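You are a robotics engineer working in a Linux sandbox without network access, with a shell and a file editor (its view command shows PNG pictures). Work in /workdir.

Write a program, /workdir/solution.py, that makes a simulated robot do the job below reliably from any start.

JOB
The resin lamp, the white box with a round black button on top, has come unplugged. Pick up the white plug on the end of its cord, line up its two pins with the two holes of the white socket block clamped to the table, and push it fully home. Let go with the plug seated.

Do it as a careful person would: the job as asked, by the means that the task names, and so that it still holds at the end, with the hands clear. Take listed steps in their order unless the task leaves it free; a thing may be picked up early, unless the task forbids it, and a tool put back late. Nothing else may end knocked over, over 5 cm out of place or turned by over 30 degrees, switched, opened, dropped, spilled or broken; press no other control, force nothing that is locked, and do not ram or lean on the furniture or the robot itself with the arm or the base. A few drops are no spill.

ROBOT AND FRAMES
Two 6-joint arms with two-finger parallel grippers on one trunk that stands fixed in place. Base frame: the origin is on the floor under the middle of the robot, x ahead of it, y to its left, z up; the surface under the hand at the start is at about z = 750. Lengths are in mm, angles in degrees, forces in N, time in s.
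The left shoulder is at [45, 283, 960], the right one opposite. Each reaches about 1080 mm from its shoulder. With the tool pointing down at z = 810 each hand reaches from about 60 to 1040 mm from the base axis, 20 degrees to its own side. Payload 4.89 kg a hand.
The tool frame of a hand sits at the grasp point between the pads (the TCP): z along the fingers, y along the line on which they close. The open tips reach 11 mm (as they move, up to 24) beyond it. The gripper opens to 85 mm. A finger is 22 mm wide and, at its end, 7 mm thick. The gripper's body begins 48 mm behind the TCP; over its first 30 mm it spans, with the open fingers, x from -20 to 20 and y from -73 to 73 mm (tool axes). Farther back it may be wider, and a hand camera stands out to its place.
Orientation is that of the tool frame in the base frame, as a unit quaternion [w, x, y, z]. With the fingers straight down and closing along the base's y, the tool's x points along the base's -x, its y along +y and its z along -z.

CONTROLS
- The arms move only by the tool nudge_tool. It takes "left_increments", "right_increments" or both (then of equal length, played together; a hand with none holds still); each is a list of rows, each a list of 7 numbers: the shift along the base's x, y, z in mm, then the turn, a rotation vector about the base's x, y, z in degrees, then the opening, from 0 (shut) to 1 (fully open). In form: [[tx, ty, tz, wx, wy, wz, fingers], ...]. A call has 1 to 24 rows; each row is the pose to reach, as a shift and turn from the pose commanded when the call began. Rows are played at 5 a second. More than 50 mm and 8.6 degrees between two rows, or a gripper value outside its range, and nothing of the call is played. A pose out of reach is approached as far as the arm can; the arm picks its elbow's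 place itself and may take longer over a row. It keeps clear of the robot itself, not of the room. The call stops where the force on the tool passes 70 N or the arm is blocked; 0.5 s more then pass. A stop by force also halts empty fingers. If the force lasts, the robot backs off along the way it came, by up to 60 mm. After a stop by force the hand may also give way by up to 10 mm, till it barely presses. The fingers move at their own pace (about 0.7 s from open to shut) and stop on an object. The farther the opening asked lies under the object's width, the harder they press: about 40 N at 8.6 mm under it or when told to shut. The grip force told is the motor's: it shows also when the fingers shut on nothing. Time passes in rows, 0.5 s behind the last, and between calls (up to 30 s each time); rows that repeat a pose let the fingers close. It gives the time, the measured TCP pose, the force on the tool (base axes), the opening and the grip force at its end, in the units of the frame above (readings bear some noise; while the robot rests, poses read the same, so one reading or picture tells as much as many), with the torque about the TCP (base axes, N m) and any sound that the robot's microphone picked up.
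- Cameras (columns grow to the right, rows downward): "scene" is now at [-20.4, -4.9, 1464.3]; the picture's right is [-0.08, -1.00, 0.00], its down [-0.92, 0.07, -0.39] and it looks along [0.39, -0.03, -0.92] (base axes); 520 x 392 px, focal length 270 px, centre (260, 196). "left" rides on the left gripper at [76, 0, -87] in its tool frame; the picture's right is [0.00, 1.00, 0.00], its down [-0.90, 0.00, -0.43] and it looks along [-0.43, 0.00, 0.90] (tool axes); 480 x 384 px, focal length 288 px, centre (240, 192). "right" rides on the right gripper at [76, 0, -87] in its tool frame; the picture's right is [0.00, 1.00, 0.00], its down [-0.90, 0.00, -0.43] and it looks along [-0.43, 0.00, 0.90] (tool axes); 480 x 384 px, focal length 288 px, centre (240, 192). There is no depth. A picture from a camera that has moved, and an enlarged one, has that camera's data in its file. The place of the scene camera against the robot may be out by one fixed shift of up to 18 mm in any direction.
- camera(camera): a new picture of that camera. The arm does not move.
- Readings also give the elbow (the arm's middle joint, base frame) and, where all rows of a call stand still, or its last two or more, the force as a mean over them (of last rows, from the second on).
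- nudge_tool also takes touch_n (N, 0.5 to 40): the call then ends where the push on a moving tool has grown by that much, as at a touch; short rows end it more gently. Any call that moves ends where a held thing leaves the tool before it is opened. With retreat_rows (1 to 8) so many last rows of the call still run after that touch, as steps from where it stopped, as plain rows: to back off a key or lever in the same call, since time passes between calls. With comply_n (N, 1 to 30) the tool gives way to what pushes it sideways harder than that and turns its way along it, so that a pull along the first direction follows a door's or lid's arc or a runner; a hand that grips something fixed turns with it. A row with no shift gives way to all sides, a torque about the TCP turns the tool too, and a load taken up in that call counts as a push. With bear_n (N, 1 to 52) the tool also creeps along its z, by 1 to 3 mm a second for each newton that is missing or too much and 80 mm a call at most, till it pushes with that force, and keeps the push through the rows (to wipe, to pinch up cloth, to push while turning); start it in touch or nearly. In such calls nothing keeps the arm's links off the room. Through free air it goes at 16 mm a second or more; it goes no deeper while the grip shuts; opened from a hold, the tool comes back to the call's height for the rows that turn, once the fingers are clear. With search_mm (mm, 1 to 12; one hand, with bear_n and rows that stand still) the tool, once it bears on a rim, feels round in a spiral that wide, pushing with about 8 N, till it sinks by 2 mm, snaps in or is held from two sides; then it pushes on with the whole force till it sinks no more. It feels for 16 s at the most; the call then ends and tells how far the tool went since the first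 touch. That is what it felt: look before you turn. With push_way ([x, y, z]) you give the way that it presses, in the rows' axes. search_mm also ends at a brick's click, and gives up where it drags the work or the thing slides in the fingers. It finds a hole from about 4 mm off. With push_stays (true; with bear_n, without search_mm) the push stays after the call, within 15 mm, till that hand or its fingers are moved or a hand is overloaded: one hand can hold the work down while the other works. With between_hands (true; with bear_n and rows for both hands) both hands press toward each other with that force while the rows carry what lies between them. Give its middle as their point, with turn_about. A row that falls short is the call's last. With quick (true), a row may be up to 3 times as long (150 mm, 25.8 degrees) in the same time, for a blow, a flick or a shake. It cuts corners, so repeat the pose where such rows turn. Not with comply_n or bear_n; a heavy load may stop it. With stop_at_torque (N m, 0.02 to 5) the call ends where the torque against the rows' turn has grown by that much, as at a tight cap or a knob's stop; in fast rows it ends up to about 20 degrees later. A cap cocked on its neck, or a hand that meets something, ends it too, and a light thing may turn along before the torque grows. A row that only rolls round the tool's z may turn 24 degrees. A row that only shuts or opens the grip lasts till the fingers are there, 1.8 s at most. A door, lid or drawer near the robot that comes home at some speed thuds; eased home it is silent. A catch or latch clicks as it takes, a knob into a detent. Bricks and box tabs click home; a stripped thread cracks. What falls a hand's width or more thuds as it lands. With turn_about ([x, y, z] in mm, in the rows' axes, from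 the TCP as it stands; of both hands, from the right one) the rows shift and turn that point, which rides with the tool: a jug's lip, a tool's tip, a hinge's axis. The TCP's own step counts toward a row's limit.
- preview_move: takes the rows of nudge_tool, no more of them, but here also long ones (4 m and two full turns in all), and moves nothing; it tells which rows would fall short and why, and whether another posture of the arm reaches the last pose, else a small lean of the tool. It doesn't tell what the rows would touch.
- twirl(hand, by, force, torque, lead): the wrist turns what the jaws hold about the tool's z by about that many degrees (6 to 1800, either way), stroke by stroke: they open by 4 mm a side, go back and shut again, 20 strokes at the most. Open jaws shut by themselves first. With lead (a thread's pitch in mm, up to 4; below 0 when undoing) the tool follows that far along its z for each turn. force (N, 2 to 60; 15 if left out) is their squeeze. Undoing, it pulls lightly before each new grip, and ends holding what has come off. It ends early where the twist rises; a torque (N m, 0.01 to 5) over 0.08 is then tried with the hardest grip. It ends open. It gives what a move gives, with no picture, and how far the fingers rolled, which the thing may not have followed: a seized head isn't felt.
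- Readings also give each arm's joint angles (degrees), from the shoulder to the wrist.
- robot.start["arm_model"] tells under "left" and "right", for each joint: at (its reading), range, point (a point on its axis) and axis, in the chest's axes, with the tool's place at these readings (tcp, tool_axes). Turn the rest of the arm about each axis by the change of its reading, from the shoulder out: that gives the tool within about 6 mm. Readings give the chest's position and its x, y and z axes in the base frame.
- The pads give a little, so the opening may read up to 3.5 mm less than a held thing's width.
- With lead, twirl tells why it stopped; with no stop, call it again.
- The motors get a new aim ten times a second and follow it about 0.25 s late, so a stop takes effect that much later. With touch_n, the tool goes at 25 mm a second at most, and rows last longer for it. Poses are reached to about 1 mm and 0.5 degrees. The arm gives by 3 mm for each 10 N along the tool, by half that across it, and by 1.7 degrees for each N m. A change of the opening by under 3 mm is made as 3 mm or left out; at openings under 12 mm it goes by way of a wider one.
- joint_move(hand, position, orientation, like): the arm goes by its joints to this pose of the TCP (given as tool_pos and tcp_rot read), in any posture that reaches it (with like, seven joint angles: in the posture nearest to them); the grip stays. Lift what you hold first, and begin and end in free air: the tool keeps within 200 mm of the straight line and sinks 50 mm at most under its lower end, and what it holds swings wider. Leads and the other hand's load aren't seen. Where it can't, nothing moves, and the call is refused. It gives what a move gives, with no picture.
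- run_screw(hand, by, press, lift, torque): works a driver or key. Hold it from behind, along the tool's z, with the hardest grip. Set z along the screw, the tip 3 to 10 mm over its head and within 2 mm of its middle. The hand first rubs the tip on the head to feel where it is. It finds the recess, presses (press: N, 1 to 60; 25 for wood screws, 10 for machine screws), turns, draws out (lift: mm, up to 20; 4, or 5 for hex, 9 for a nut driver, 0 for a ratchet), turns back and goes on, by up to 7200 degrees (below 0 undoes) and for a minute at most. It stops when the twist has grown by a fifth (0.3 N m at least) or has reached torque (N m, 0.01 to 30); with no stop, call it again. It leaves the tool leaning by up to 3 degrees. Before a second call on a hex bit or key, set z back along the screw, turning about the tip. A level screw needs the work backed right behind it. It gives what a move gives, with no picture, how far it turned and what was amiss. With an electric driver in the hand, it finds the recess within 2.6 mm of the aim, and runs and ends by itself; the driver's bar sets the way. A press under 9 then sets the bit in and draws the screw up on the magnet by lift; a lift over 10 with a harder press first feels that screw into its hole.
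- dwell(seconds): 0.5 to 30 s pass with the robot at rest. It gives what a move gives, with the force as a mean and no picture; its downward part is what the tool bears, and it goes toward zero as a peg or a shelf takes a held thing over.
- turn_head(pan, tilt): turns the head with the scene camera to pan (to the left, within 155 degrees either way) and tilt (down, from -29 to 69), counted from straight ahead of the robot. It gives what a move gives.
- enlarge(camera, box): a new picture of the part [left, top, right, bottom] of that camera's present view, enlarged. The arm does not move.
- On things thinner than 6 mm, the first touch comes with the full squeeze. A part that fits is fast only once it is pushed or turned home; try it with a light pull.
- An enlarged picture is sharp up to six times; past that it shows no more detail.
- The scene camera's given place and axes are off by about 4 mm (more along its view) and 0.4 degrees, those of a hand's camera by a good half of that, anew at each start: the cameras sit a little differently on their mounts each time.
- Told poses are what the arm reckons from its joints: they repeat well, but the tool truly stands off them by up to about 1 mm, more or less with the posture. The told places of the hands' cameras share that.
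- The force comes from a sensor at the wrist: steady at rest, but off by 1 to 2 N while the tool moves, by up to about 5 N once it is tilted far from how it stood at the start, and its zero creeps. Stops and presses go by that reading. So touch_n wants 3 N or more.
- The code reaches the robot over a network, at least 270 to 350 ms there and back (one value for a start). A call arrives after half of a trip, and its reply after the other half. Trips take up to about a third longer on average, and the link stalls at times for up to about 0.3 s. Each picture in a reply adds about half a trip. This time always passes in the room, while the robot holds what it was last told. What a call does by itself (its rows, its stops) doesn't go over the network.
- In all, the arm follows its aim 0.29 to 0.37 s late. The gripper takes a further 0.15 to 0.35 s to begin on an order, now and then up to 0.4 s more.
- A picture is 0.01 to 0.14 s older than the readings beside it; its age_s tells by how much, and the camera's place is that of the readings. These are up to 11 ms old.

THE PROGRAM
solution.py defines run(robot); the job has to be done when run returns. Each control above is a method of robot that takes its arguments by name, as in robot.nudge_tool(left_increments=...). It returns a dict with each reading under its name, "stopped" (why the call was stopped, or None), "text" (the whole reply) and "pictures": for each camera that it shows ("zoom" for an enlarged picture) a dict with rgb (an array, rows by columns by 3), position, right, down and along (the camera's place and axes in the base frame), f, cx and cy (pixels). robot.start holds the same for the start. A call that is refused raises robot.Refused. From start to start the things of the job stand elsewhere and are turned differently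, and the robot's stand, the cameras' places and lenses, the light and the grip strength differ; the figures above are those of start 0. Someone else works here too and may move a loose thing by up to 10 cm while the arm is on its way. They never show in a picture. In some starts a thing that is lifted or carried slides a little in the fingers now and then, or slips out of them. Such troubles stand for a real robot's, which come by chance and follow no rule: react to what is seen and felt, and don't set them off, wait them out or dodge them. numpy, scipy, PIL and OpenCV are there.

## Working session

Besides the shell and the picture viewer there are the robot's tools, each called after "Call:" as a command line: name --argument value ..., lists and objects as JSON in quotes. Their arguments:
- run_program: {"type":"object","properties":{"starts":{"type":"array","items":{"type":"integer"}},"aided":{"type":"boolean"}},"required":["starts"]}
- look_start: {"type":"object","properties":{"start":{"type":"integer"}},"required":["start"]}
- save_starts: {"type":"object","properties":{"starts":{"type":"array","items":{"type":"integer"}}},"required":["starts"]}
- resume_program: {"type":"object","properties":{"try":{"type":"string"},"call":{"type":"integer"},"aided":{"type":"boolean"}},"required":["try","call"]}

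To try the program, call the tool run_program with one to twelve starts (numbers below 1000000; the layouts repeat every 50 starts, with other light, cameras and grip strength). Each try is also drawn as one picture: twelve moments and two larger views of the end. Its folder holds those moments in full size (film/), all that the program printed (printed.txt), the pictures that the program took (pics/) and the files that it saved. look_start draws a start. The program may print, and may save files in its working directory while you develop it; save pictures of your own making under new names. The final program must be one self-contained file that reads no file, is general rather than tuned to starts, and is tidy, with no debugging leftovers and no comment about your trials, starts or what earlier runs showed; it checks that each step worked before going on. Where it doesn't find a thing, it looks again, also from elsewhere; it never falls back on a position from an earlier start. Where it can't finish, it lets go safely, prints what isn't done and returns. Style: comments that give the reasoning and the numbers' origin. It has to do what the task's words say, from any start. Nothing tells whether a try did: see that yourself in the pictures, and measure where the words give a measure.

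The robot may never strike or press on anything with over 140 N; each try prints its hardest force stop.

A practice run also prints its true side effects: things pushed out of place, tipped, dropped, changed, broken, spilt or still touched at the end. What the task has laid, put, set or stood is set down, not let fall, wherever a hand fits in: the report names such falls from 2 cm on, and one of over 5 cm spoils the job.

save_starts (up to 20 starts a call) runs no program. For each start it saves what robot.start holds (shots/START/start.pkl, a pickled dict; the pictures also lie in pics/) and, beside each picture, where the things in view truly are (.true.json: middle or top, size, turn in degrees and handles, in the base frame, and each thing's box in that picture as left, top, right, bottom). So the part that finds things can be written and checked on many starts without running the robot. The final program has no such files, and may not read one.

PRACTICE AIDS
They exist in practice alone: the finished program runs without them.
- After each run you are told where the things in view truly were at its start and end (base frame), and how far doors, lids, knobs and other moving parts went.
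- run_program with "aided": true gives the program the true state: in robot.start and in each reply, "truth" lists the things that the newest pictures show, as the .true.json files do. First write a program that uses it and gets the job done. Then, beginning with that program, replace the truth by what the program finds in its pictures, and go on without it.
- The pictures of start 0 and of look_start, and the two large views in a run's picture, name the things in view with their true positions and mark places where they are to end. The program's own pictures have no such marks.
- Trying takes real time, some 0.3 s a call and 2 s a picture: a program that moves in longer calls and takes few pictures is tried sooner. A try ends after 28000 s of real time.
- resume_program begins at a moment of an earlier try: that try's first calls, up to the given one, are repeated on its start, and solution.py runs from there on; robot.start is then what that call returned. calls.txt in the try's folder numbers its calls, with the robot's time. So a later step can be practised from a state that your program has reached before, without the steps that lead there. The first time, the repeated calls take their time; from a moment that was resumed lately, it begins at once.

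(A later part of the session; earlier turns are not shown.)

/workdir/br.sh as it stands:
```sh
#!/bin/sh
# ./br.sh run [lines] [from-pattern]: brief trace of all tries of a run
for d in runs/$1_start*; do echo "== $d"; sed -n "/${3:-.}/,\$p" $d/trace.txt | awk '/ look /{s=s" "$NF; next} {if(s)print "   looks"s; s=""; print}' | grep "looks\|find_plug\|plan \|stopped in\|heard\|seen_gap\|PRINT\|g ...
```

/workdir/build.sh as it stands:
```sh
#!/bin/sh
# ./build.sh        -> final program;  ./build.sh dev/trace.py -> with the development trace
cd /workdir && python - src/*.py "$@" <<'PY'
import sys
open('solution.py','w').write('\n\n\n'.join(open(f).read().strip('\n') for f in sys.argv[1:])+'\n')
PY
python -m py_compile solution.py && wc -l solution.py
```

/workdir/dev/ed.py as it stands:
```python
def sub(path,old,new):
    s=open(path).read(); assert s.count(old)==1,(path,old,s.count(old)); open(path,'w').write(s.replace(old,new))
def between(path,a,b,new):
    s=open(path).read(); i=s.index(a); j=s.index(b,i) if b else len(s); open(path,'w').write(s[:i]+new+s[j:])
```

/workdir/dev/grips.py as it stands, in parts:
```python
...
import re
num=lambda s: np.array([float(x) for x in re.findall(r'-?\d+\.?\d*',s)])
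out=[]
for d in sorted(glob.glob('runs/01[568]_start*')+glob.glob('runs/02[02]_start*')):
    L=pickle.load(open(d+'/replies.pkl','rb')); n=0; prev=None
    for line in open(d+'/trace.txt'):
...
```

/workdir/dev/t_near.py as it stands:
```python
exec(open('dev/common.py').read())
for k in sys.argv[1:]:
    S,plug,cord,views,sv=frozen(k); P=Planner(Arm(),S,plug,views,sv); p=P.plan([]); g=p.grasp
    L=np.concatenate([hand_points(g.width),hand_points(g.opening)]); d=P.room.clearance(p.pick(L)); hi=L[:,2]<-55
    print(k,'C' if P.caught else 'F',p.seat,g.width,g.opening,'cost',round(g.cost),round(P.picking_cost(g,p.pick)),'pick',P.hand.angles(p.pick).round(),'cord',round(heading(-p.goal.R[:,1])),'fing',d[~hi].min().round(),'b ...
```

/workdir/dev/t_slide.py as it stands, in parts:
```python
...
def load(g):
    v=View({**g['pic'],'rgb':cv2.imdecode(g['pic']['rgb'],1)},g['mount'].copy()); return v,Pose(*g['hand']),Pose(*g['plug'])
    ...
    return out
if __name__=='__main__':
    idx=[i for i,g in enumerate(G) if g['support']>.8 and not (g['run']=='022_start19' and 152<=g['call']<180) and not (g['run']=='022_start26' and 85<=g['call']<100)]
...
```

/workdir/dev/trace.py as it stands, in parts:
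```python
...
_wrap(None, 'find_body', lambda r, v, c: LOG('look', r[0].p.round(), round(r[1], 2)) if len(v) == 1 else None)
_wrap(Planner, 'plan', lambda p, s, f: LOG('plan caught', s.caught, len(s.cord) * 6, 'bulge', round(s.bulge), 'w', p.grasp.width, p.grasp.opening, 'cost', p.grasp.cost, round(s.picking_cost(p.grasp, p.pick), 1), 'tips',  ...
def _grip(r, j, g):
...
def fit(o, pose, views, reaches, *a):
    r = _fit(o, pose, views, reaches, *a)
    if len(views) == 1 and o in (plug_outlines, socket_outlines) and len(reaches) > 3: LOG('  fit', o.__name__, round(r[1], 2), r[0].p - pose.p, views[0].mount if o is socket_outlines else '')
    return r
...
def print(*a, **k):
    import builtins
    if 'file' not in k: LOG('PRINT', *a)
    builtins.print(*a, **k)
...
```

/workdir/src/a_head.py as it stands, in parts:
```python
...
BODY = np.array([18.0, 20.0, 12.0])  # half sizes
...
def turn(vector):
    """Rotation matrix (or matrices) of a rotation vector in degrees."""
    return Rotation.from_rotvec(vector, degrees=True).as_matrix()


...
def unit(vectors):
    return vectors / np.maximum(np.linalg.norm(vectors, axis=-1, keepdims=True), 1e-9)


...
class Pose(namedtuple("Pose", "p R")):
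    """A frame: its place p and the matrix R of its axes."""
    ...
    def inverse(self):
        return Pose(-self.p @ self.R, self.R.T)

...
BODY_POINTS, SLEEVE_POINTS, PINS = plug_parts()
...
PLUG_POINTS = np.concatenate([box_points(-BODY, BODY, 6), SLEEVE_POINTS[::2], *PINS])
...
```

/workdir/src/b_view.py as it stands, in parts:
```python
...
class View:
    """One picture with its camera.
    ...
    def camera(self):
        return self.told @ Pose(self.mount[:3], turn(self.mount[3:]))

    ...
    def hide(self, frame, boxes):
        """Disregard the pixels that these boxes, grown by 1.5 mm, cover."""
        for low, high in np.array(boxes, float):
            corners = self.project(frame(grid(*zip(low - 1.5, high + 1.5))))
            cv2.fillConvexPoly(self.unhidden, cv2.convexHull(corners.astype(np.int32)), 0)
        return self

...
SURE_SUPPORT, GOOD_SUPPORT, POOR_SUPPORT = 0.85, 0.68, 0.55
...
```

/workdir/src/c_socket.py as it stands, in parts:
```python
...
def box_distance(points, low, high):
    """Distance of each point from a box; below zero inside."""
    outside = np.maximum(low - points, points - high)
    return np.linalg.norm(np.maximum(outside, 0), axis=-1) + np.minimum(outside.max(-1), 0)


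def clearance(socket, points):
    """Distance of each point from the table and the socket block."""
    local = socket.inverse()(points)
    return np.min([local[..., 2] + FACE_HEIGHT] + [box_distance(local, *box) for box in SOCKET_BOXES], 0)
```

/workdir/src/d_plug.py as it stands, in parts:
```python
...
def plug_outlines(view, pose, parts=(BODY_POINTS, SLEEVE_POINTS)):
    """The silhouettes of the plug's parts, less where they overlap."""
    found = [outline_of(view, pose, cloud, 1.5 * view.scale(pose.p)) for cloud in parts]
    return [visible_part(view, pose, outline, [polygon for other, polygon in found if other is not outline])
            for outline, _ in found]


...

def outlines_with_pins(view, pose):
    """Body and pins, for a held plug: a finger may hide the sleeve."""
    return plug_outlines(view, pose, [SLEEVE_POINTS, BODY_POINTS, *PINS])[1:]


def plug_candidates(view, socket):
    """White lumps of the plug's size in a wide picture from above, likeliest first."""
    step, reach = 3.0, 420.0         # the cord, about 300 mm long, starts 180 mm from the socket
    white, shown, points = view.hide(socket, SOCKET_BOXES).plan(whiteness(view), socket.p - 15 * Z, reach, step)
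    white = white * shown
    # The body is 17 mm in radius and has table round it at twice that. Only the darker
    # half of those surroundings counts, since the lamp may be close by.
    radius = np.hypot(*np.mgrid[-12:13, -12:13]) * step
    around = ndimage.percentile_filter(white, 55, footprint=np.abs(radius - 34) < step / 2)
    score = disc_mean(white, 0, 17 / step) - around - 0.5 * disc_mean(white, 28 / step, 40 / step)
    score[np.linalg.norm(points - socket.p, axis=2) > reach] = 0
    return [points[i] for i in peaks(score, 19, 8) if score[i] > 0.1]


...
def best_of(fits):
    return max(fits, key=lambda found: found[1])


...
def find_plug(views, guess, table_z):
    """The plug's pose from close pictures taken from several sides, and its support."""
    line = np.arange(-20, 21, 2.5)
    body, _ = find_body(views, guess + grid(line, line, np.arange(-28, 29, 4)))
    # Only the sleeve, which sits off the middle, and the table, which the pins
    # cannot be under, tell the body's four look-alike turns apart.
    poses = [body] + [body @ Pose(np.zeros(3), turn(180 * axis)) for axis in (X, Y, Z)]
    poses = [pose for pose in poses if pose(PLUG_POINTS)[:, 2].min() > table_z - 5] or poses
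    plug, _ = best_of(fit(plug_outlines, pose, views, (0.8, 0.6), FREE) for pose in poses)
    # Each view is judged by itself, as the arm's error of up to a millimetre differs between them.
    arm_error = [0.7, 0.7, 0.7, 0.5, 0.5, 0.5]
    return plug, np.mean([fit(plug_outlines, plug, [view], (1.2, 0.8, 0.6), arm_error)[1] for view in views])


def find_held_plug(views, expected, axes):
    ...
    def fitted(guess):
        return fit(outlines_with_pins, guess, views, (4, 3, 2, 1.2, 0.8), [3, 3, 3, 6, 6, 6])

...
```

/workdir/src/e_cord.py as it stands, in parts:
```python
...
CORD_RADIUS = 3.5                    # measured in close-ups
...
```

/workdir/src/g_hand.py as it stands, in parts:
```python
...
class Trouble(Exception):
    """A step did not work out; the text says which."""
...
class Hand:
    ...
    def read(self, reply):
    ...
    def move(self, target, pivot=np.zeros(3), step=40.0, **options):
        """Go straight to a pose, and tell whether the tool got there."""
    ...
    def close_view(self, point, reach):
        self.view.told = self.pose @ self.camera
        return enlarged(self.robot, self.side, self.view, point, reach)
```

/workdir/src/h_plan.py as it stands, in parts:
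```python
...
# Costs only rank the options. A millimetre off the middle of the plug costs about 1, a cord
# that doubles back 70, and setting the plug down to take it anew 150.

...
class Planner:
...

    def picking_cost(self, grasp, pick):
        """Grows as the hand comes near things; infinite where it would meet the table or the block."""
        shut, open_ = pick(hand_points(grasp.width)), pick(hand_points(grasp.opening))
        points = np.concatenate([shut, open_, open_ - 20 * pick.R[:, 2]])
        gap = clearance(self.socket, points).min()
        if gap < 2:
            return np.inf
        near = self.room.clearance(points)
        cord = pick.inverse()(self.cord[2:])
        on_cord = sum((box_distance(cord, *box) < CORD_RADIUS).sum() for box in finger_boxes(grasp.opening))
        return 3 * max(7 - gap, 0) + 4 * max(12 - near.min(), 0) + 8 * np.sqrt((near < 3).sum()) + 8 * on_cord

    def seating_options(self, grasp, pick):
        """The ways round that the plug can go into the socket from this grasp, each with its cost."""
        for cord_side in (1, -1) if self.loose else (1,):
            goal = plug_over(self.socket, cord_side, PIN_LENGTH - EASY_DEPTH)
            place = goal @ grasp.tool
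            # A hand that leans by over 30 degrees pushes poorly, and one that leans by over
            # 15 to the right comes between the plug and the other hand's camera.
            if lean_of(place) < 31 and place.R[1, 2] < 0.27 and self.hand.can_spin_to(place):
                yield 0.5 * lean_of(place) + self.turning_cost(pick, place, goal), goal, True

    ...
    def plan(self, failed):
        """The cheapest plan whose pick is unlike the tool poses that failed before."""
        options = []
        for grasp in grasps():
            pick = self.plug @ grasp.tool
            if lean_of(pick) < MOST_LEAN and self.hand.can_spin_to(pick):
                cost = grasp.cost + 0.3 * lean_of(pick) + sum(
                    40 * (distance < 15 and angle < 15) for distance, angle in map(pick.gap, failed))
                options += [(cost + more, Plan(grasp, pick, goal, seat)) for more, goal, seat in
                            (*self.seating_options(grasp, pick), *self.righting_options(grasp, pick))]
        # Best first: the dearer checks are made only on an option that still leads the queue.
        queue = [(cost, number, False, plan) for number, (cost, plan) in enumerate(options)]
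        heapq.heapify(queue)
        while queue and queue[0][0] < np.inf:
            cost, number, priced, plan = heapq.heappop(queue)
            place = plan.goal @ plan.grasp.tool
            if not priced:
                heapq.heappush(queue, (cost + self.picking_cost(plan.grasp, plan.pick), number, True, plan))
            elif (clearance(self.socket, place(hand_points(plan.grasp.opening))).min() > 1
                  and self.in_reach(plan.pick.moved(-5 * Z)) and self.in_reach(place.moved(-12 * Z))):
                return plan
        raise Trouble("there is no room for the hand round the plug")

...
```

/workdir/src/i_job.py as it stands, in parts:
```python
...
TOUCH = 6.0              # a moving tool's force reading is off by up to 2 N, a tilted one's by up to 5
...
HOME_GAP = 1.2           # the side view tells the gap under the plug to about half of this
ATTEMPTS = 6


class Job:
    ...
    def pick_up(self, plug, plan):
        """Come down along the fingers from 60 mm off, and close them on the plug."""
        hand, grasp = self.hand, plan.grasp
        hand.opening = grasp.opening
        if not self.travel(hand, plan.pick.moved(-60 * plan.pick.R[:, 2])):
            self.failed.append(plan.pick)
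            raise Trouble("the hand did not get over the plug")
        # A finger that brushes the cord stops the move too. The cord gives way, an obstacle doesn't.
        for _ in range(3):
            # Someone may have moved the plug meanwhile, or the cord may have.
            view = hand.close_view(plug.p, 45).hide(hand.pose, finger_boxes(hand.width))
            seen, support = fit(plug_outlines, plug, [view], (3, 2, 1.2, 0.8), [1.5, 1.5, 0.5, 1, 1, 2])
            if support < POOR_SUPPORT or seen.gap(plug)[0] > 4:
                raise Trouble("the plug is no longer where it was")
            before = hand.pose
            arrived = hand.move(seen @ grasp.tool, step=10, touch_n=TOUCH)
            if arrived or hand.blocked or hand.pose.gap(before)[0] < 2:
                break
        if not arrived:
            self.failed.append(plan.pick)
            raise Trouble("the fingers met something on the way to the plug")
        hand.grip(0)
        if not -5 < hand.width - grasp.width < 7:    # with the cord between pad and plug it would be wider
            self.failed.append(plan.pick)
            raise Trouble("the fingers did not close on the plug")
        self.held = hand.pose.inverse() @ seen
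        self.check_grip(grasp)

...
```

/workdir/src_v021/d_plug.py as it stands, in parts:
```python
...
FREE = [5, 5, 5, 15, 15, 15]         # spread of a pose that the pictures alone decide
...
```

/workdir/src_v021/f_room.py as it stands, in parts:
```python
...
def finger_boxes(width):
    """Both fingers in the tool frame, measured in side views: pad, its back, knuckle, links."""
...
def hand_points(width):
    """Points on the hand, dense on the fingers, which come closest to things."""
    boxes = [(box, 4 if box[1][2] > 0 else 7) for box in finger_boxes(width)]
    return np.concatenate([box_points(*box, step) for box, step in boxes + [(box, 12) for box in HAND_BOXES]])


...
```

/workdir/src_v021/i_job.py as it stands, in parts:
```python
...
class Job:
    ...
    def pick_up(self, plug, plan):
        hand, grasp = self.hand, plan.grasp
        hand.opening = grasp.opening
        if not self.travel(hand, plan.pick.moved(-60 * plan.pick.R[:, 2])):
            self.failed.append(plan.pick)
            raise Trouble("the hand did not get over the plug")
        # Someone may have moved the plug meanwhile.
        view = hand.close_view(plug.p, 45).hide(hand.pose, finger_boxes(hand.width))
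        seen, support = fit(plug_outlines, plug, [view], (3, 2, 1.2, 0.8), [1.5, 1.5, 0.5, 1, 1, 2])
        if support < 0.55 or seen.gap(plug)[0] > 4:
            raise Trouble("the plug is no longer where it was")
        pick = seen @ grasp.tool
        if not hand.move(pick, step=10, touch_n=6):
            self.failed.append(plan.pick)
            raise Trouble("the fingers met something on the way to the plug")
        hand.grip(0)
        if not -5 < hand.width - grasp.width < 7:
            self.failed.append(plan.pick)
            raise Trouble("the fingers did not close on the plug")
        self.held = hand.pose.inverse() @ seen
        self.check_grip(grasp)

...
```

```bash
cd /workdir && python - <<'EOF'
exec(open('dev/ed.py').read())
H,I='src/h_plan.py','src/i_job.py'
between(I,'''        # A finger that brushes the cord''','''            self.failed.append(plan.pick)
            raise Trouble("the fingers met''','''        # Someone may have moved the plug meanwhile.
        view = hand.close_view(plug.p, 45).hide(hand.pose, finger_boxes(hand.width))
        seen, support = fit(plug_outlines, plug, [view], (3, 2, 1.2, 0.8), [1.5, 1.5, 0.5, 1, 1, 2])
        if support < POOR_SUPPORT or seen.gap(plug)[0] > 4:
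            raise Trouble("the plug is no longer where it was")
        if not hand.move(seen @ grasp.tool, step=10, touch_n=TOUCH):
''')
sub(I,'the fingers met something on the way','the hand met something on the way')
between(H,'    def picking_cost(','    def seating_options','''    def crowding_cost(self, grasp, tool):
        """Grows as the hand, coming in along its fingers, nears things; infinite where it meets table or block."""
        open_ = hand_points(grasp.opening)
        points = np.concatenate([hand_points(grasp.width), open_, open_ - 20 * Z, open_ - 40 * Z])
        gap = clearance(self.socket, tool(points)).min()
        if gap < 2:
            return np.inf
        # Tall things stand close to the camera and are placed less well: the hand's upper part gets 6 mm more.
        near = self.room.clearance(tool(points)) - 6 * (points[:, 2] < -55)
        touching = (near < 3).sum()
        return 3 * max(7 - gap, 0) + 4 * max(12 - near.min(), 0) + 150 * (touching > 0) + 8 * np.sqrt(touching)

    def handling_cost(self, plan):
        """For what is in the hand's way where it takes the plug and, if on the table, where it leaves it."""
        cord = plan.pick.inverse()(self.cord[2:])
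        on_cord = sum((box_distance(cord, *box) < CORD_RADIUS).sum() for box in finger_boxes(plan.grasp.opening))
        leaving = 0 if plan.seat else self.crowding_cost(plan.grasp, plan.goal @ plan.grasp.tool)
        return 8 * on_cord + self.crowding_cost(plan.grasp, plan.pick) + leaving

''')
sub(H,'cost + self.picking_cost(plan.grasp, plan.pick)','cost + self.handling_cost(plan)')
sub(H,'''that doubles back 70, and setting the plug down to take it anew 150.''','''that doubles back 70, and setting the plug down to take it anew 150, as does a likely touch.''')
sub('dev/trace.py','s.picking_cost(p.grasp, p.pick)','s.handling_cost(p)')
sub('dev/t_near.py','P.picking_cost(g,p.pick)','P.handling_cost(p)'); sub('dev/t_plan.py','P.picking_cost(g,p.pick)','P.handling_cost(p)')
sub('dev/t_near.py',"p=P.plan([]);","t=time.time(); p=P.plan([]); k+=' %.1fs'%(time.time()-t);")
EOF
python dev/t_near.py $(ls surv | grep '^[0-9]' | sed 's/.pkl//' | sort -n)
```

```text
0 0.1s C True 36.0 58.0 cost 0 0 pick [  1.   0. -33.] cord 0 fing 24.0 body 60.0 
2 0.2s F True 40.0 62.0 cost 8 0 pick [   2.    0. -135.] cord 0 fing 24.0 body 38.0 
3 0.2s F True 36.0 58.0 cost 0 0 pick [   5.   -1. -107.] cord 0 fing 24.0 body 36.0 
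4 0.1s C True 40.0 54.0 cost 16 0 pick [  6. -31.  -3.] cord 0 fing 15.0 body 18.0 [  0. -72. -62.]
5 0.3s F True 40.0 48.0 cost 24 19 pick [-17. -33. -96.] cord 0 fing 8.0 body 18.0 [ -56.  -15. -100.]
6 0.2s F True 36.0 58.0 cost 0 0 pick [  -1.    0. -203.] cord 0 fing 24.0 body 57.0 
7 0.2s F True 36.0 58.0 cost 0 0 pick [ 15.  11. -49.] cord 0 fing 20.0 body 24.0 [-18. -72. -69.]
8 0.2s C True 40.0 62.0 cost 8 0 pick [ 2. -2. -9.] cord 0 fing 18.0 body 32.0 
9 0.2s F True 40.0 62.0 cost 8 0 pick [-1. -1.  2.] cord -1 fing 24.0 body 30.0 
10 0.3s F True 40.0 62.0 cost 17 0 pick [   9.  -29. -165.] cord 0 fing 20.0 body 30.0 
11 0.2s F True 40.0 62.0 cost 8 0 pick [  -2.    1. -187.] cord 0 fing 24.0 body 24.0 [ 96.  13. -76.]
12 0.2s C True 36.0 58.0 cost 7 0 pick [  2.  -2. -13.] cord 0 fing 24.0 body 45.0 
13 0.2s C True 40.0 62.0 cost 8 0 pick [  -3.   -1. -163.] cord 0 fing 16.0 body 60.0 
14 0.3s C True 40.0 62.0 cost 8 0 pick [ 2.  0. -2.] cord 0 fing 24.0 body 49.0 
18 0.2s F True 40.0 62.0 cost 12 0 pick [ -13.    2. -100.] cord 0 fing 24.0 body 40.0 
19 0.5s F False 36.0 58.0 cost 10 0 pick [   5.   -9. -151.] cord 149 fing 16.0 body 22.0 [ 96. -13. -76.]
24 0.2s F True 40.0 62.0 cost 8 0 pick [-18.  12. -34.] cord 0 fing 12.0 body 36.0 
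26 0.2s C True 40.0 62.0 cost 8 0 pick [   3.   -2. -132.] cord 0 fing 24.0 body 60.0 
```

```bash
cd /workdir && ./build.sh dev/trace.py
```

```text
1413 solution.py
```

Call:
run_program --starts '[219,269,210,218,205,216]'

```text
start 219: the program ran to its end; ended at 446 s after 234 calls; force stops 0; side effects: none; picture: runs/024_start219/film.png
truly, at the start (base frame, mm): resin lamp plug middle [498.0, 34.0, 767.0], turned 120.0 degrees; socket middle [305.0, 110.0, 782.0], turned 90.0 degrees; rinsing cup middle [675.0, -222.0, 788.0], turned 90.0 degrees; clay roller crank middle [634.0, 243.0, 874.0], turned to 0.0 degrees (shut 0.0, open 360.0); resin pot lid middle [528.0, -259.0, 779.0], turned 90.0 degrees; back roller middle [606.0, 195.0, 855.0], turned to 0.0 degrees (shut 0.0, open 360.0); resin pot middle [528.0, -259.0, 765.0], turned 90.0 degrees; green paint pot lid middle [551.0, -319.0, 779.0], turned 90.0 degrees; yellow clay ball middle [634.0, -300.0, 763.0]; resin lamp drawer middle [442.0, -140.0, 774.0], slid to 0.0 (shut 0.0, open 100.0); resin lamp middle [405.0, -140.0, 795.0], turned 90.0 degrees; green paint pot middle [551.0, -319.0, 765.0], turned 90.0 degrees; sponge middle [615.0, 15.0, 766.0]; clay disc middle [740.0, -270.0, 754.0], turned 90.0 degrees; blue paint pot lid middle [522.0, -388.0, 779.0], turned 90.0 degrees; clay disc middle [740.0, -340.0, 754.0], turned 90.0 degrees
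truly, at the end (base frame, mm): resin lamp plug middle [305.0, 110.0, 796.0], turned -90.0 degrees; socket middle [305.0, 110.0, 782.0], turned 90.0 degrees; resin lamp cord middle [303.0, 32.0, 795.0]; paint brush middle [376.0, -534.0, 837.0], turned 90.0 degrees; paint brush middle [334.0, -549.0, 838.0], turned 91.0 degrees; paint brush middle [341.0, -506.0, 837.0], turned 90.0 degrees; back roller middle [606.0, 195.0, 855.0], turned to 0.0 degrees (shut 0.0, open 360.0); ball modelling tool middle [538.0, -634.0, 825.0], turned 116.0 degrees; cone modelling tool middle [547.0, -627.0, 826.0], turned 129.0 degrees; resin lamp middle [405.0, -140.0, 795.0], turned 90.0 degrees; brush cup middle [350.0, -530.0, 795.0], turned 90.0 degrees; clay roller crank middle [634.0, 243.0, 874.0], turned to 0.0 degrees (shut 0.0, open 360.0); glass tool jar middle [540.0, -639.0, 809.0], turned 111.0 degrees; resin lamp drawer middle [442.0, -140.0, 774.0], slid to 0.0 (shut 0.0, open 100.0); sponge middle [615.0, 15.0, 766.0]; yellow paint pot lid middle [535.0, -500.0, 779.0], turned 90.0 degrees
truly, parts that move: clay roller crank turns from 0 (shut) to 360 (open) degrees: 0 at the start, 0 to 0 on the way, 0 at the end; back roller turns from 0 (shut) to 360 (open) degrees: 0 at the start, 0 to 0 on the way, 0 at the end; resin lamp drawer slides from 0 (shut) to 100 (open) mm: 0 at the start, 0 to 0 on the way, 0 at the end; banding wheel plate turns from 0 (shut) to 360 (open) degrees: -0 at the start, -0 to -0 on the way, -0 at the end; resin lamp button slides from 0 (shut) to 2 (open) mm: -0 at the start, -0 to -0 on the way, -0 at the end
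The plug is home.

start 269: the program ran to its end; ended at 211 s after 112 calls; force stops 0; side effects: none; picture: runs/024_start269/film.png
truly, at the start (base frame, mm): resin lamp plug middle [498.0, 34.0, 767.0], turned 120.0 degrees; socket middle [305.0, 110.0, 782.0], turned 90.0 degrees; resin lamp button middle [440.0, -90.0, 843.0], slid to -0.0 (shut 0.0, open 2.0); resin lamp middle [405.0, -140.0, 795.0], turned 90.0 degrees; resin lamp drawer middle [442.0, -140.0, 774.0], slid to 0.0 (shut 0.0, open 100.0); sponge middle [615.0, 15.0, 766.0]; resin pot lid middle [528.0, -259.0, 779.0], turned 90.0 degrees; rinsing cup middle [675.0, -222.0, 788.0], turned 90.0 degrees; clay roller crank middle [634.0, 243.0, 874.0], turned to 0.0 degrees (shut 0.0, open 360.0); resin pot middle [528.0, -259.0, 765.0], turned 90.0 degrees; resin lamp cord middle [461.0, 46.0, 759.0]; green paint pot lid middle [551.0, -319.0, 779.0], turned 90.0 degrees; back roller middle [606.0, 195.0, 855.0], turned to 0.0 degrees (shut 0.0, open 360.0); yellow clay ball middle [634.0, -300.0, 763.0]; green paint pot middle [551.0, -319.0, 765.0], turned 90.0 degrees; pink polymer clay slab middle [740.0, 20.0, 754.0], turned 96.0 degrees
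truly, at the end (base frame, mm): resin lamp plug middle [305.0, 110.0, 796.0], turned -90.0 degrees; socket middle [305.0, 110.0, 782.0], turned 90.0 degrees; resin lamp cord middle [303.0, 32.0, 795.0]; paint brush middle [376.0, -535.0, 837.0], turned 90.0 degrees; paint brush middle [334.0, -550.0, 838.0], turned 91.0 degrees; paint brush middle [341.0, -506.0, 837.0], turned 90.0 degrees; resin lamp button middle [440.0, -90.0, 843.0], slid to -0.0 (shut 0.0, open 2.0); ball modelling tool middle [537.0, -634.0, 825.0], turned 116.0 degrees; cone modelling tool middle [547.0, -627.0, 826.0], turned 129.0 degrees; brush cup middle [350.0, -530.0, 795.0], turned 90.0 degrees; resin lamp middle [405.0, -140.0, 795.0], turned 90.0 degrees; glass tool jar middle [540.0, -639.0, 809.0], turned 111.0 degrees; back roller middle [606.0, 195.0, 855.0], turned to 0.0 degrees (shut 0.0, open 360.0); resin lamp drawer middle [442.0, -140.0, 774.0], slid to 0.0 (shut 0.0, open 100.0); yellow paint pot lid middle [535.0, -500.0, 779.0], turned 90.0 degrees; short white cord middle [417.0, -705.0, 751.0]
truly, parts that move: resin lamp button slides from 0 (shut) to 2 (open) mm: -0 at the start, -0 to -0 on the way, -0 at the end; resin lamp drawer slides from 0 (shut) to 100 (open) mm: 0 at the start, 0 to 0 on the way, 0 at the end; clay roller crank turns from 0 (shut) to 360 (open) degrees: 0 at the start, 0 to 0 on the way, 0 at the end; back roller turns from 0 (shut) to 360 (open) degrees: 0 at the start, 0 to 0 on the way, 0 at the end; banding wheel plate turns from 0 (shut) to 360 (open) degrees: -0 at the start, -0 to -0 on the way, -0 at the end
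The plug is home.

start 210: the program ran to its end; ended at 180 s after 90 calls; force stops 0; side effects: none; picture: runs/024_start210/film.png
truly, at the start (base frame, mm): resin lamp plug middle [533.0, 42.0, 771.0], turned -165.0 degrees; socket middle [305.0, 60.0, 782.0], turned 90.0 degrees; resin lamp button middle [440.0, -140.0, 843.0], slid to -0.0 (shut 0.0, open 2.0); resin lamp middle [405.0, -190.0, 795.0], turned 90.0 degrees; clay roller crank middle [634.0, 193.0, 874.0], turned to 0.0 degrees (shut 0.0, open 360.0); resin lamp drawer middle [442.0, -190.0, 774.0], slid to 0.0 (shut 0.0, open 100.0); resin pot lid middle [528.0, -309.0, 779.0], turned 90.0 degrees; sponge middle [615.0, -35.0, 766.0]; back roller middle [606.0, 145.0, 855.0], turned to 0.0 degrees (shut 0.0, open 360.0); rinsing cup middle [675.0, -272.0, 788.0], turned 90.0 degrees; resin pot middle [528.0, -309.0, 765.0], turned 90.0 degrees; green paint pot lid middle [551.0, -369.0, 779.0], turned 90.0 degrees; resin lamp cord middle [449.0, 21.0, 762.0]; green paint pot middle [551.0, -369.0, 765.0], turned 90.0 degrees; yellow clay ball middle [634.0, -350.0, 763.0]; pink polymer clay slab middle [740.0, -30.0, 754.0], turned 96.0 degrees
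truly, at the end (base frame, mm): resin lamp plug middle [305.0, 60.0, 795.0], turned 90.0 degrees; socket middle [305.0, 60.0, 782.0], turned 90.0 degrees; resin lamp cord middle [393.0, 11.0, 768.0]; paint brush middle [376.0, -585.0, 837.0], turned 90.0 degrees; paint brush middle [334.0, -600.0, 838.0], turned 91.0 degrees; paint brush middle [341.0, -556.0, 837.0], turned 90.0 degrees; brush cup middle [350.0, -580.0, 795.0], turned 90.0 degrees; ball modelling tool middle [537.0, -684.0, 825.0], turned 116.0 degrees; resin lamp middle [410.0, -185.0, 795.0], turned 86.0 degrees; glass tool jar middle [540.0, -689.0, 809.0], turned 111.0 degrees; back roller middle [606.0, 145.0, 855.0], turned to 0.0 degrees (shut 0.0, open 360.0); yellow paint pot lid middle [535.0, -550.0, 779.0], turned 90.0 degrees; banding wheel plate middle [385.0, -415.0, 800.0], turned to -0.0 degrees (shut 0.0, open 360.0); resin lamp drawer middle [448.0, -188.0, 774.0], slid to 0.0 (shut 0.0, open 100.0); yellow paint pot middle [535.0, -550.0, 765.0], turned 90.0 degrees; red paint pot lid middle [562.0, -492.0, 779.0], turned 90.0 degrees
truly, parts that move: resin lamp button slides from 0 (shut) to 2 (open) mm: -0 at the start, -0 to -0 on the way, -0 at the end; clay roller crank turns from 0 (shut) to 360 (open) degrees: 0 at the start, 0 to 0 on the way, 0 at the end; resin lamp drawer slides from 0 (shut) to 100 (open) mm: 0 at the start, 0 to 0 on the way, 0 at the end; back roller turns from 0 (shut) to 360 (open) degrees: 0 at the start, 0 to 0 on the way, 0 at the end; banding wheel plate turns from 0 (shut) to 360 (open) degrees: -0 at the start, -0 to -0 on the way, -0 at the end
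The plug is home.

start 218: the program ran to its end; ended at 141 s after 72 calls; force stops 0; side effects: none; picture: runs/024_start218/film.png
truly, at the start (base frame, mm): resin lamp plug middle [338.0, 174.0, 771.0], turned -100.0 degrees; socket middle [255.0, 110.0, 782.0], turned 90.0 degrees; sponge middle [565.0, 15.0, 766.0]; back roller middle [556.0, 195.0, 855.0], turned to 0.0 degrees (shut 0.0, open 360.0); clay roller crank middle [584.0, 243.0, 874.0], turned to 0.0 degrees (shut 0.0, open 360.0); pink polymer clay slab middle [690.0, 20.0, 754.0], turned 96.0 degrees; rinsing cup middle [625.0, -222.0, 788.0], turned 90.0 degrees; resin lamp middle [355.0, -140.0, 795.0], turned 90.0 degrees; resin lamp drawer middle [392.0, -140.0, 774.0], slid to 0.0 (shut 0.0, open 100.0); resin pot lid middle [478.0, -259.0, 779.0], turned 90.0 degrees; resin pot middle [478.0, -259.0, 765.0], turned 90.0 degrees; resin lamp cord middle [291.0, 76.0, 784.0]; yellow clay ball middle [584.0, -300.0, 763.0]; green paint pot lid middle [501.0, -319.0, 779.0], turned 90.0 degrees; clay disc middle [689.0, -271.0, 754.0], turned 90.0 degrees; green paint pot middle [501.0, -319.0, 765.0], turned 90.0 degrees
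truly, at the end (base frame, mm): resin lamp plug middle [255.0, 110.0, 796.0], turned 90.0 degrees; socket middle [255.0, 110.0, 782.0], turned 90.0 degrees; resin lamp cord middle [346.0, 54.0, 798.0]; paint brush middle [326.0, -535.0, 837.0], turned 90.0 degrees; ball modelling tool middle [487.0, -634.0, 825.0], turned 116.0 degrees; cone modelling tool middle [497.0, -627.0, 826.0], turned 129.0 degrees; paint brush middle [284.0, -550.0, 838.0], turned 91.0 degrees; paint brush middle [291.0, -506.0, 837.0], turned 90.0 degrees; resin lamp middle [355.0, -140.0, 795.0], turned 90.0 degrees; glass tool jar middle [490.0, -639.0, 809.0], turned 111.0 degrees; brush cup middle [300.0, -530.0, 795.0], turned 90.0 degrees; yellow paint pot lid middle [485.0, -500.0, 779.0], turned 90.0 degrees; yellow paint pot middle [485.0, -500.0, 765.0], turned 90.0 degrees; small paint pot lid middle [404.0, -729.0, 760.0], turned 90.0 degrees; clay flower middle [514.0, -716.0, 769.0], turned 90.0 degrees; short white cord middle [367.0, -705.0, 751.0]
truly, parts that move: back roller turns from 0 (shut) to 360 (open) degrees: 0 at the start, 0 to 0 on the way, 0 at the end; clay roller crank turns from 0 (shut) to 360 (open) degrees: 0 at the start, 0 to 0 on the way, 0 at the end; resin lamp drawer slides from 0 (shut) to 100 (open) mm: 0 at the start, 0 to 0 on the way, 0 at the end; banding wheel plate turns from 0 (shut) to 360 (open) degrees: -0 at the start, -0 to -0 on the way, -0 at the end; resin lamp button slides from 0 (shut) to 2 (open) mm: -0 at the start, -0 to -0 on the way, -0 at the end
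The plug is home.

start 205: the program ran to its end; ended at 146 s after 72 calls; force stops 0; side effects: none; picture: runs/024_start205/film.png
truly, at the start (base frame, mm): resin lamp plug middle [358.0, 28.0, 768.0], turned -91.0 degrees; socket middle [305.0, 110.0, 782.0], turned 90.0 degrees; resin lamp button middle [440.0, -90.0, 843.0], slid to -0.0 (shut 0.0, open 2.0); clay roller crank middle [634.0, 243.0, 874.0], turned to 0.0 degrees (shut 0.0, open 360.0); resin lamp middle [405.0, -140.0, 795.0], turned 90.0 degrees; back roller middle [606.0, 195.0, 855.0], turned to 0.0 degrees (shut 0.0, open 360.0); resin lamp drawer middle [442.0, -140.0, 774.0], slid to 0.0 (shut 0.0, open 100.0); sponge middle [615.0, 15.0, 766.0]; resin pot lid middle [528.0, -259.0, 779.0], turned 90.0 degrees; rinsing cup middle [675.0, -222.0, 788.0], turned 90.0 degrees; resin pot middle [528.0, -259.0, 765.0], turned 90.0 degrees; green paint pot lid middle [551.0, -319.0, 779.0], turned 90.0 degrees; yellow clay ball middle [634.0, -300.0, 763.0]; green paint pot middle [551.0, -319.0, 765.0], turned 90.0 degrees; pink polymer clay slab middle [740.0, 20.0, 754.0], turned 96.0 degrees; resin lamp cord middle [313.0, -3.0, 779.0]
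truly, at the end (base frame, mm): resin lamp plug middle [305.0, 110.0, 796.0], turned 90.0 degrees; socket middle [305.0, 110.0, 782.0], turned 90.0 degrees; resin lamp cord middle [368.0, 27.0, 822.0]; paint brush middle [376.0, -535.0, 837.0], turned 90.0 degrees; paint brush middle [334.0, -550.0, 838.0], turned 91.0 degrees; resin lamp button middle [440.0, -90.0, 843.0], slid to -0.0 (shut 0.0, open 2.0); paint brush middle [341.0, -506.0, 837.0], turned 90.0 degrees; ball modelling tool middle [537.0, -634.0, 825.0], turned 116.0 degrees; cone modelling tool middle [547.0, -627.0, 826.0], turned 129.0 degrees; resin lamp middle [405.0, -140.0, 795.0], turned 90.0 degrees; brush cup middle [350.0, -530.0, 795.0], turned 90.0 degrees; glass tool jar middle [540.0, -639.0, 809.0], turned 111.0 degrees; resin lamp drawer middle [442.0, -140.0, 774.0], slid to 0.0 (shut 0.0, open 100.0); yellow paint pot lid middle [535.0, -500.0, 779.0], turned 90.0 degrees; short white cord middle [417.0, -705.0, 751.0]; small paint pot lid middle [454.0, -729.0, 760.0], turned 90.0 degrees
truly, parts that move: resin lamp button slides from 0 (shut) to 2 (open) mm: -0 at the start, -0 to -0 on the way, -0 at the end; clay roller crank turns from 0 (shut) to 360 (open) degrees: 0 at the start, 0 to 0 on the way, 0 at the end; back roller turns from 0 (shut) to 360 (open) degrees: 0 at the start, 0 to 0 on the way, 0 at the end; resin lamp drawer slides from 0 (shut) to 100 (open) mm: 0 at the start, 0 to 0 on the way, 0 at the end; banding wheel plate turns from 0 (shut) to 360 (open) degrees: -0 at the start, -0 to -0 on the way, -0 at the end
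The plug is home.

start 216: the program ran to its end; ended at 132 s after 72 calls; force stops 0; side effects: none; picture: runs/024_start216/film.png
truly, at the start (base frame, mm): resin lamp plug middle [491.0, -6.0, 770.0], turned 80.0 degrees; socket middle [305.0, 110.0, 782.0], turned 90.0 degrees; clay roller crank middle [634.0, 243.0, 874.0], turned to 0.0 degrees (shut 0.0, open 360.0); resin lamp button middle [440.0, -90.0, 843.0], slid to -0.0 (shut 0.0, open 2.0); back roller middle [606.0, 195.0, 855.0], turned to 0.0 degrees (shut 0.0, open 360.0); rinsing cup middle [675.0, -222.0, 788.0], turned 90.0 degrees; resin pot lid middle [528.0, -259.0, 779.0], turned 90.0 degrees; resin pot middle [528.0, -259.0, 765.0], turned 90.0 degrees; sponge middle [616.0, 15.0, 766.0]; resin lamp drawer middle [442.0, -140.0, 774.0], slid to 0.0 (shut 0.0, open 100.0); resin lamp middle [405.0, -140.0, 795.0], turned 90.0 degrees; green paint pot lid middle [551.0, -319.0, 779.0], turned 90.0 degrees; yellow clay ball middle [634.0, -300.0, 763.0]; green paint pot middle [551.0, -319.0, 765.0], turned 90.0 degrees; resin lamp cord middle [479.0, 10.0, 762.0]; clay disc middle [739.0, -271.0, 754.0], turned 90.0 degrees
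truly, at the end (base frame, mm): resin lamp plug middle [305.0, 110.0, 796.0], turned -90.0 degrees; socket middle [305.0, 110.0, 782.0], turned 90.0 degrees; resin lamp cord middle [308.0, 38.0, 782.0]; paint brush middle [376.0, -535.0, 837.0], turned 90.0 degrees; paint brush middle [334.0, -550.0, 838.0], turned 91.0 degrees; paint brush middle [341.0, -506.0, 837.0], turned 90.0 degrees; resin lamp button middle [440.0, -90.0, 843.0], slid to -0.0 (shut 0.0, open 2.0); ball modelling tool middle [537.0, -634.0, 825.0], turned 116.0 degrees; cone modelling tool middle [547.0, -627.0, 826.0], turned 129.0 degrees; brush cup middle [350.0, -530.0, 795.0], turned 90.0 degrees; glass tool jar middle [540.0, -639.0, 809.0], turned 111.0 degrees; resin lamp middle [405.0, -140.0, 795.0], turned 90.0 degrees; yellow paint pot lid middle [535.0, -500.0, 779.0], turned 90.0 degrees; short white cord middle [417.0, -705.0, 751.0]; small paint pot lid middle [454.0, -729.0, 760.0], turned 90.0 degrees; white cord middle [405.0, -717.0, 751.0]
truly, parts that move: clay roller crank turns from 0 (shut) to 360 (open) degrees: 0 at the start, 0 to 0 on the way, 0 at the end; resin lamp button slides from 0 (shut) to 2 (open) mm: -0 at the start, -0 to -0 on the way, -0 at the end; back roller turns from 0 (shut) to 360 (open) degrees: 0 at the start, 0 to 0 on the way, 0 at the end; resin lamp drawer slides from 0 (shut) to 100 (open) mm: 0 at the start, 0 to 0 on the way, 0 at the end; banding wheel plate turns from 0 (shut) to 360 (open) degrees: -0 at the start, -0 to -0 on the way, -0 at the end
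The plug is home.
```

```bash
cd /workdir; grep -c "leant\|blocked" runs/024_*/trace.txt | grep -v ":0"; grep "find_plug\|plan " runs/024_start219/trace.txt | sed 's/find_plug \[[^]]*\]/found/; s/  */ /g' | cut -c1-160; ./br.sh 024 14 | sed -n '/start210/,/start216/p' | cut -c1-150
```

```text
 57.0 found [504.9 37. 774. ] hd-60.6 z[-31.8 -17.8] 0.92
 57.0 plan caught False 6 bulge 0 w 36.0 58.0 cost 12.0 0.0 tips [ 0. -5.2 3. ] pick [ 10.2 -17.8 29.4] place [-3.5 6.7 29.3] cord 30 False
 135.4 found [508.5 32.3 773.7] hd-60.3 z[-31.3 -18.8] 0.9
 135.4 plan caught False 6 bulge 0 w 36.0 58.0 cost 12.0 3.2 tips [ 0. -4.6 3.9] pick [ 4.3 -9.6 29.8] place [-10.2 14.5 30.1] cord 27 False
 213.4 found [510.2 31.4 773.6] hd-56.9 z[-30.6 -19.5] 0.92
 213.4 plan caught False 6 bulge 0 w 36.0 58.0 cost 12.0 6.9 tips [ 0. -4.6 3.9] pick [ 6.2 -8.8 33. ] place [-9. 15. 32.9] cord 34 False
 291.4 found [512.5 31.3 773.3] hd124.0 z[30.6 20.3] 0.96
 291.4 plan caught False 318 bulge -178 w 36.0 58.0 cost 15.0 9.5 tips [ 0. 3.1 -4.6] pick [ 0.3 0. -146. ] place [ 17.5 36. -25.9] cord 154 False
 366.6 found [506.8 44.7 773.5] hd-179.5 z[-0.7 36.2] 0.95
 366.6 plan caught False 318 bulge -127 w 36.0 58.0 cost 6.0 0.0 tips [ 0. -3. -5.2] pick [ -9.2 -0.6 -89.6] place [-0.1 30. 0.2] cord -180 True
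== runs/024_start210
 looks 0.98
 59.6 found [533.6 41.1 781. ] hd-164.1 z[-2.4 -0.6] 0.87
 59.6 plan caught False 312 bulge -116 w 40.0 62.0 cost 12.5 4.1 tips [16. 0. -5.4] pick [ 4.7 -16.9 -164.1] place [-15. -0.6 92.2] cord 2 True
 123.3 #60 l 10 {'touch_n': 7} [304.4 81.8 839.1] F [-0.2 -0.8 -0.6] w 40.2 39.1 STOP6 touch
 133.9 #70 l 10 {'touch_n': 7} [304.2 81.2 839.8] F [-0.1 -0.5 -1.4] w 40.2 39.0 STOP6 touch
 142.8 #71 l 8 {'bear_n': 15  'search_mm': 4} [304.8 83.1 827.0] F [-0.9 -0.9 -1.2] w 40.2 38.8 STOP8 it sank and bears again or is held from two side
 147.3 #74 l 8 {'bear_n': 40.0 } [305.2 82.7 821.4] F [-7.4 3.0 27.7] w 39.9 38.5 ['heard: snap']
 152.2 seen_gap 2.11
 161.0 #80 l 11 {'touch_n': 5} [305.5 59.3 841.8] F [0.3 0.3 -0.1] w 0.0 31.8 STOP11 touch
 167.3 seen_gap -0.41
 167.3 PRINT The plug is home.
== runs/024_start216
```

```bash
cd /workdir; python - <<'EOF'
exec(open('dev/ed.py').read())
D='src/d_plug.py'
between(D,'def outlines_with_pins','def plug_candidates','''def whole_outlines(view, pose):
    """Sleeve, body and pins. Pins that point toward the camera show against the body too."""
    found = plug_outlines(view, pose, [SLEEVE_POINTS, BODY_POINTS, *PINS])
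    if pose.inverse()(view.camera.p)[2] < -BODY[2]:
        found[2:] = plug_outlines(view, pose, PINS)
    return found


def held_outlines(view, pose):
    """Body and pins only: a finger may hide the sleeve."""
    return whole_outlines(view, pose)[1:]


''')
sub(D,'fit(outlines_with_pins, guess','fit(held_outlines, guess')
EOF
cat > dev/t_flip.py <<'EOF'
exec(open('dev/common.py').read())
import re
from multiprocessing import Pool
cv2.setNumThreads(1)
num=lambda s: np.array([float(x) for x in re.findall(r'-?\d+\.?\d*',s)])
def one(d):
    L=pickle.load(open(d+'/replies.pkl','rb')); T=open(d+'/trace.txt').read(); out=[]
    m=re.search(r'socket True (\[.*?\]) hd(\S+).*mount (\[.*?\])',T); tz=num(m[1])[2]-43; mount=num(m[3])
    s=''.join(n[0] for n,k,r in L)
    for M,F in zip(re.finditer('cen+cn+cen+cn+cen+cn+ce',s),re.finditer(r'find_plug \[.*?\] (\[.*?\]) hd(\S+) z(\[.*?\]) (\S+)',T)):
        if float(F[4])<.68: continue
        V=[View({**L[i][2]['pictures']['zoom'],'rgb':cv2.imdecode(L[i][2]['pictures']['zoom']['rgb'],1)},mount) for i in range(*M.span()) if s[i]=='e']
        t=num(F[3])/57.3; C=[]
        for sg in (1,-1):
            z=np.append(t,sg*np.sqrt(max(1-t@t,1e-4))); h=np.radians(float(F[2])); x=np.array([np.cos(h),np.sin(h),0]); x[2]=-x@z/z[2]; x=unit(x); z=unit(z)
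            C.append((*fit(body_outline,Pose(num(F[1]),np.stack([x,np.cross(z,x),z],1)),V,(2,1.5,.8),FREE),sg))
        body,_,sg=best_of(C)
        poses=[body]+[body@Pose(np.zeros(3),turn(180*a)) for a in (X,Y,Z)]
        ok=[p(PLUG_POINTS)[:,2].min()>tz-5 for p in poses]
        out.append((d[5:],sg,body.R[2,2],ok,[fit(plug_outlines,p,V,(.8,.6),FREE)[1] for p in poses],[fit(whole_outlines,p,V,(.8,.6),FREE)[1] for p in poses]))
    return out
if __name__=='__main__':
    with Pool() as p: R=sum(p.map(one,sorted(glob.glob('runs/01[568]_start*')+glob.glob('runs/02[0234]_start*'))),[])
    pickle.dump(R,open('surv/flip.pkl','wb')); A=[]
    for name,sg,zz,ok,a,b in R:
        a,b=np.array(a)*ok,np.array(b)*ok; ma,mb=a[0]-a[1:].max(),b[0]-b[1:].max(); A.append((ma,mb))
        if min(ma,mb)<.04: print(name,round(zz,2),a,b)
    print(len(A),np.percentile(A,[3,5,10,25,50],axis=0).T)
EOF
sed -i 's/outlines_with_pins/held_outlines/g' dev/*.py; export OMP_NUM_THREADS=1 OPENBLAS_NUM_THREADS=1; time python dev/t_flip.py
```

```text
015_start0 -1.0 [0.79 0.97 0.78 0.82] [0.62 0.97 0.78 0.64]
015_start11 1.0 [0.64 0.55 0.64 0.54] [0.65 0.44 0.5  0.54]
015_start12 -1.0 [0.56 0.65 0.56 0.6 ] [0.43 0.65 0.56 0.46]
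015_start8 -1.0 [0.74 0.88 0.74 0.8 ] [0.57 0.88 0.74 0.63]
015_start9 -1.0 [0.73 0.86 0.72 0.74] [0.55 0.86 0.71 0.57]
016_start65 -1.0 [0.81 0.97 0.79 0.87] [0.63 0.97 0.79 0.67]
016_start67 -1.0 [0.6  0.73 0.6  0.66] [0.46 0.73 0.6  0.52]
016_start71 -1.0 [0.74 0.89 0.69 0.75] [0.54 0.89 0.69 0.56]
016_start71 -1.0 [0.78 0.91 0.76 0.85] [0.6  0.91 0.76 0.65]
016_start72 -1.0 [0.76 0.94 0.76 0.79] [0.59 0.94 0.76 0.62]
016_start78 -1.0 [0.72 0.87 0.71 0.79] [0.54 0.87 0.71 0.61]
018_start52 -1.0 [0.79 0.97 0.78 0.81] [0.63 0.97 0.78 0.63]
018_start56 -1.0 [0.72 0.91 0.72 0.8 ] [0.55 0.91 0.72 0.61]
018_start58 0.62 [0.77 0.72 0.74 0.69] [0.76 0.49 0.49 0.68]
018_start60 0.6 [0.69 0.   0.66 0.  ] [0.65 0.   0.43 0.  ]
020_start55 0.84 [0.81 0.73 0.78 0.72] [0.79 0.52 0.55 0.71]
020_start59 -1.0 [0.61 0.71 0.59 0.66] [0.47 0.7  0.59 0.51]
022_start0 -1.0 [0.67 0.79 0.67 0.71] [0.52 0.79 0.67 0.55]
022_start19 0.77 [0.75 0.64 0.71 0.65] [0.72 0.45 0.49 0.64]
022_start19 0.77 [0.75 0.63 0.72 0.66] [0.75 0.45 0.52 0.66]
022_start19 0.78 [0.83 0.7  0.81 0.72] [0.81 0.5  0.57 0.69]
022_start19 0.77 [0.74 0.64 0.71 0.67] [0.71 0.46 0.5  0.65]
022_start26 -1.0 [0.66 0.83 0.65 0.73] [0.58 0.83 0.65 0.6 ]
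022_start26 -1.0 [0.63 0.78 0.63 0.7 ] [0.48 0.78 0.63 0.53]
022_start26 -1.0 [0.69 0.86 0.69 0.76] [0.53 0.86 0.69 0.58]
022_start5 -1.0 [0.75 0.93 0.77 0.81] [0.57 0.93 0.77 0.61]
023_start110 -1.0 [0.69 0.86 0.72 0.76] [0.53 0.86 0.72 0.58]
023_start113 -1.0 [0.69 0.83 0.7  0.74] [0.53 0.83 0.7  0.57]
023_start119 0.77 [0.86 0.71 0.84 0.71] [0.84 0.49 0.57 0.71]
023_start129 -1.0 [0.75 0.91 0.7  0.75] [0.57 0.91 0.7  0.58]
023_start169 0.76 [0.98 0.82 0.95 0.84] [0.98 0.57 0.66 0.85]
023_start169 0.76 [0.96 0.81 0.93 0.83] [0.95 0.56 0.63 0.84]
024_start205 0.84 [0.68 0.61 0.67 0.62] [0.66 0.43 0.47 0.6 ]
024_start218 -1.0 [0.61 0.73 0.63 0.65] [0.48 0.73 0.63 0.5 ]
024_start219 -0.77 [0.87 0.78 0.92 0.76] [0.6  0.78 0.9  0.53]
024_start219 -0.77 [0.85 0.79 0.9  0.76] [0.57 0.78 0.88 0.51]
024_start219 -0.77 [0.84 0.76 0.9  0.74] [0.58 0.77 0.9  0.52]
024_start219 0.78 [0.88 0.74 0.85 0.76] [0.88 0.52 0.58 0.76]
024_start269 0.77 [0.93 0.78 0.91 0.79] [0.89 0.55 0.62 0.8 ]
024_start269 0.77 [0.84 0.71 0.8  0.73] [0.81 0.48 0.55 0.71]
95 [[-0.18 -0.17 -0.16 -0.05  0.06]
 [-0.35 -0.34 -0.33 -0.22  0.12]]
real	0m8.548s
user	0m15.141s
sys	0m0.706s
```

```bash
cd /workdir && python - <<'EOF'
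exec(open('dev/ed.py').read())
D='src/d_plug.py'
sub(D,'''    # Only the sleeve, which sits off the middle, and the table, which the pins
    # cannot be under, tell the body's four look-alike turns apart.
''','''    # Sleeve and pins tell the body's four look-alike turns apart; and the pins cannot be under the table.
''')
sub(D,'best_of(fit(plug_outlines, pose, views, (0.8, 0.6), FREE) for pose in poses)','best_of(fit(whole_outlines, pose, views, (0.8, 0.6), FREE) for pose in poses)')
sub('src/i_job.py','ATTEMPTS = 6\n','ATTEMPTS = 8             # setting the plug down to take it anew uses up one as well\n')
EOF
./build.sh dev/trace.py
```

```text
1420 solution.py
```

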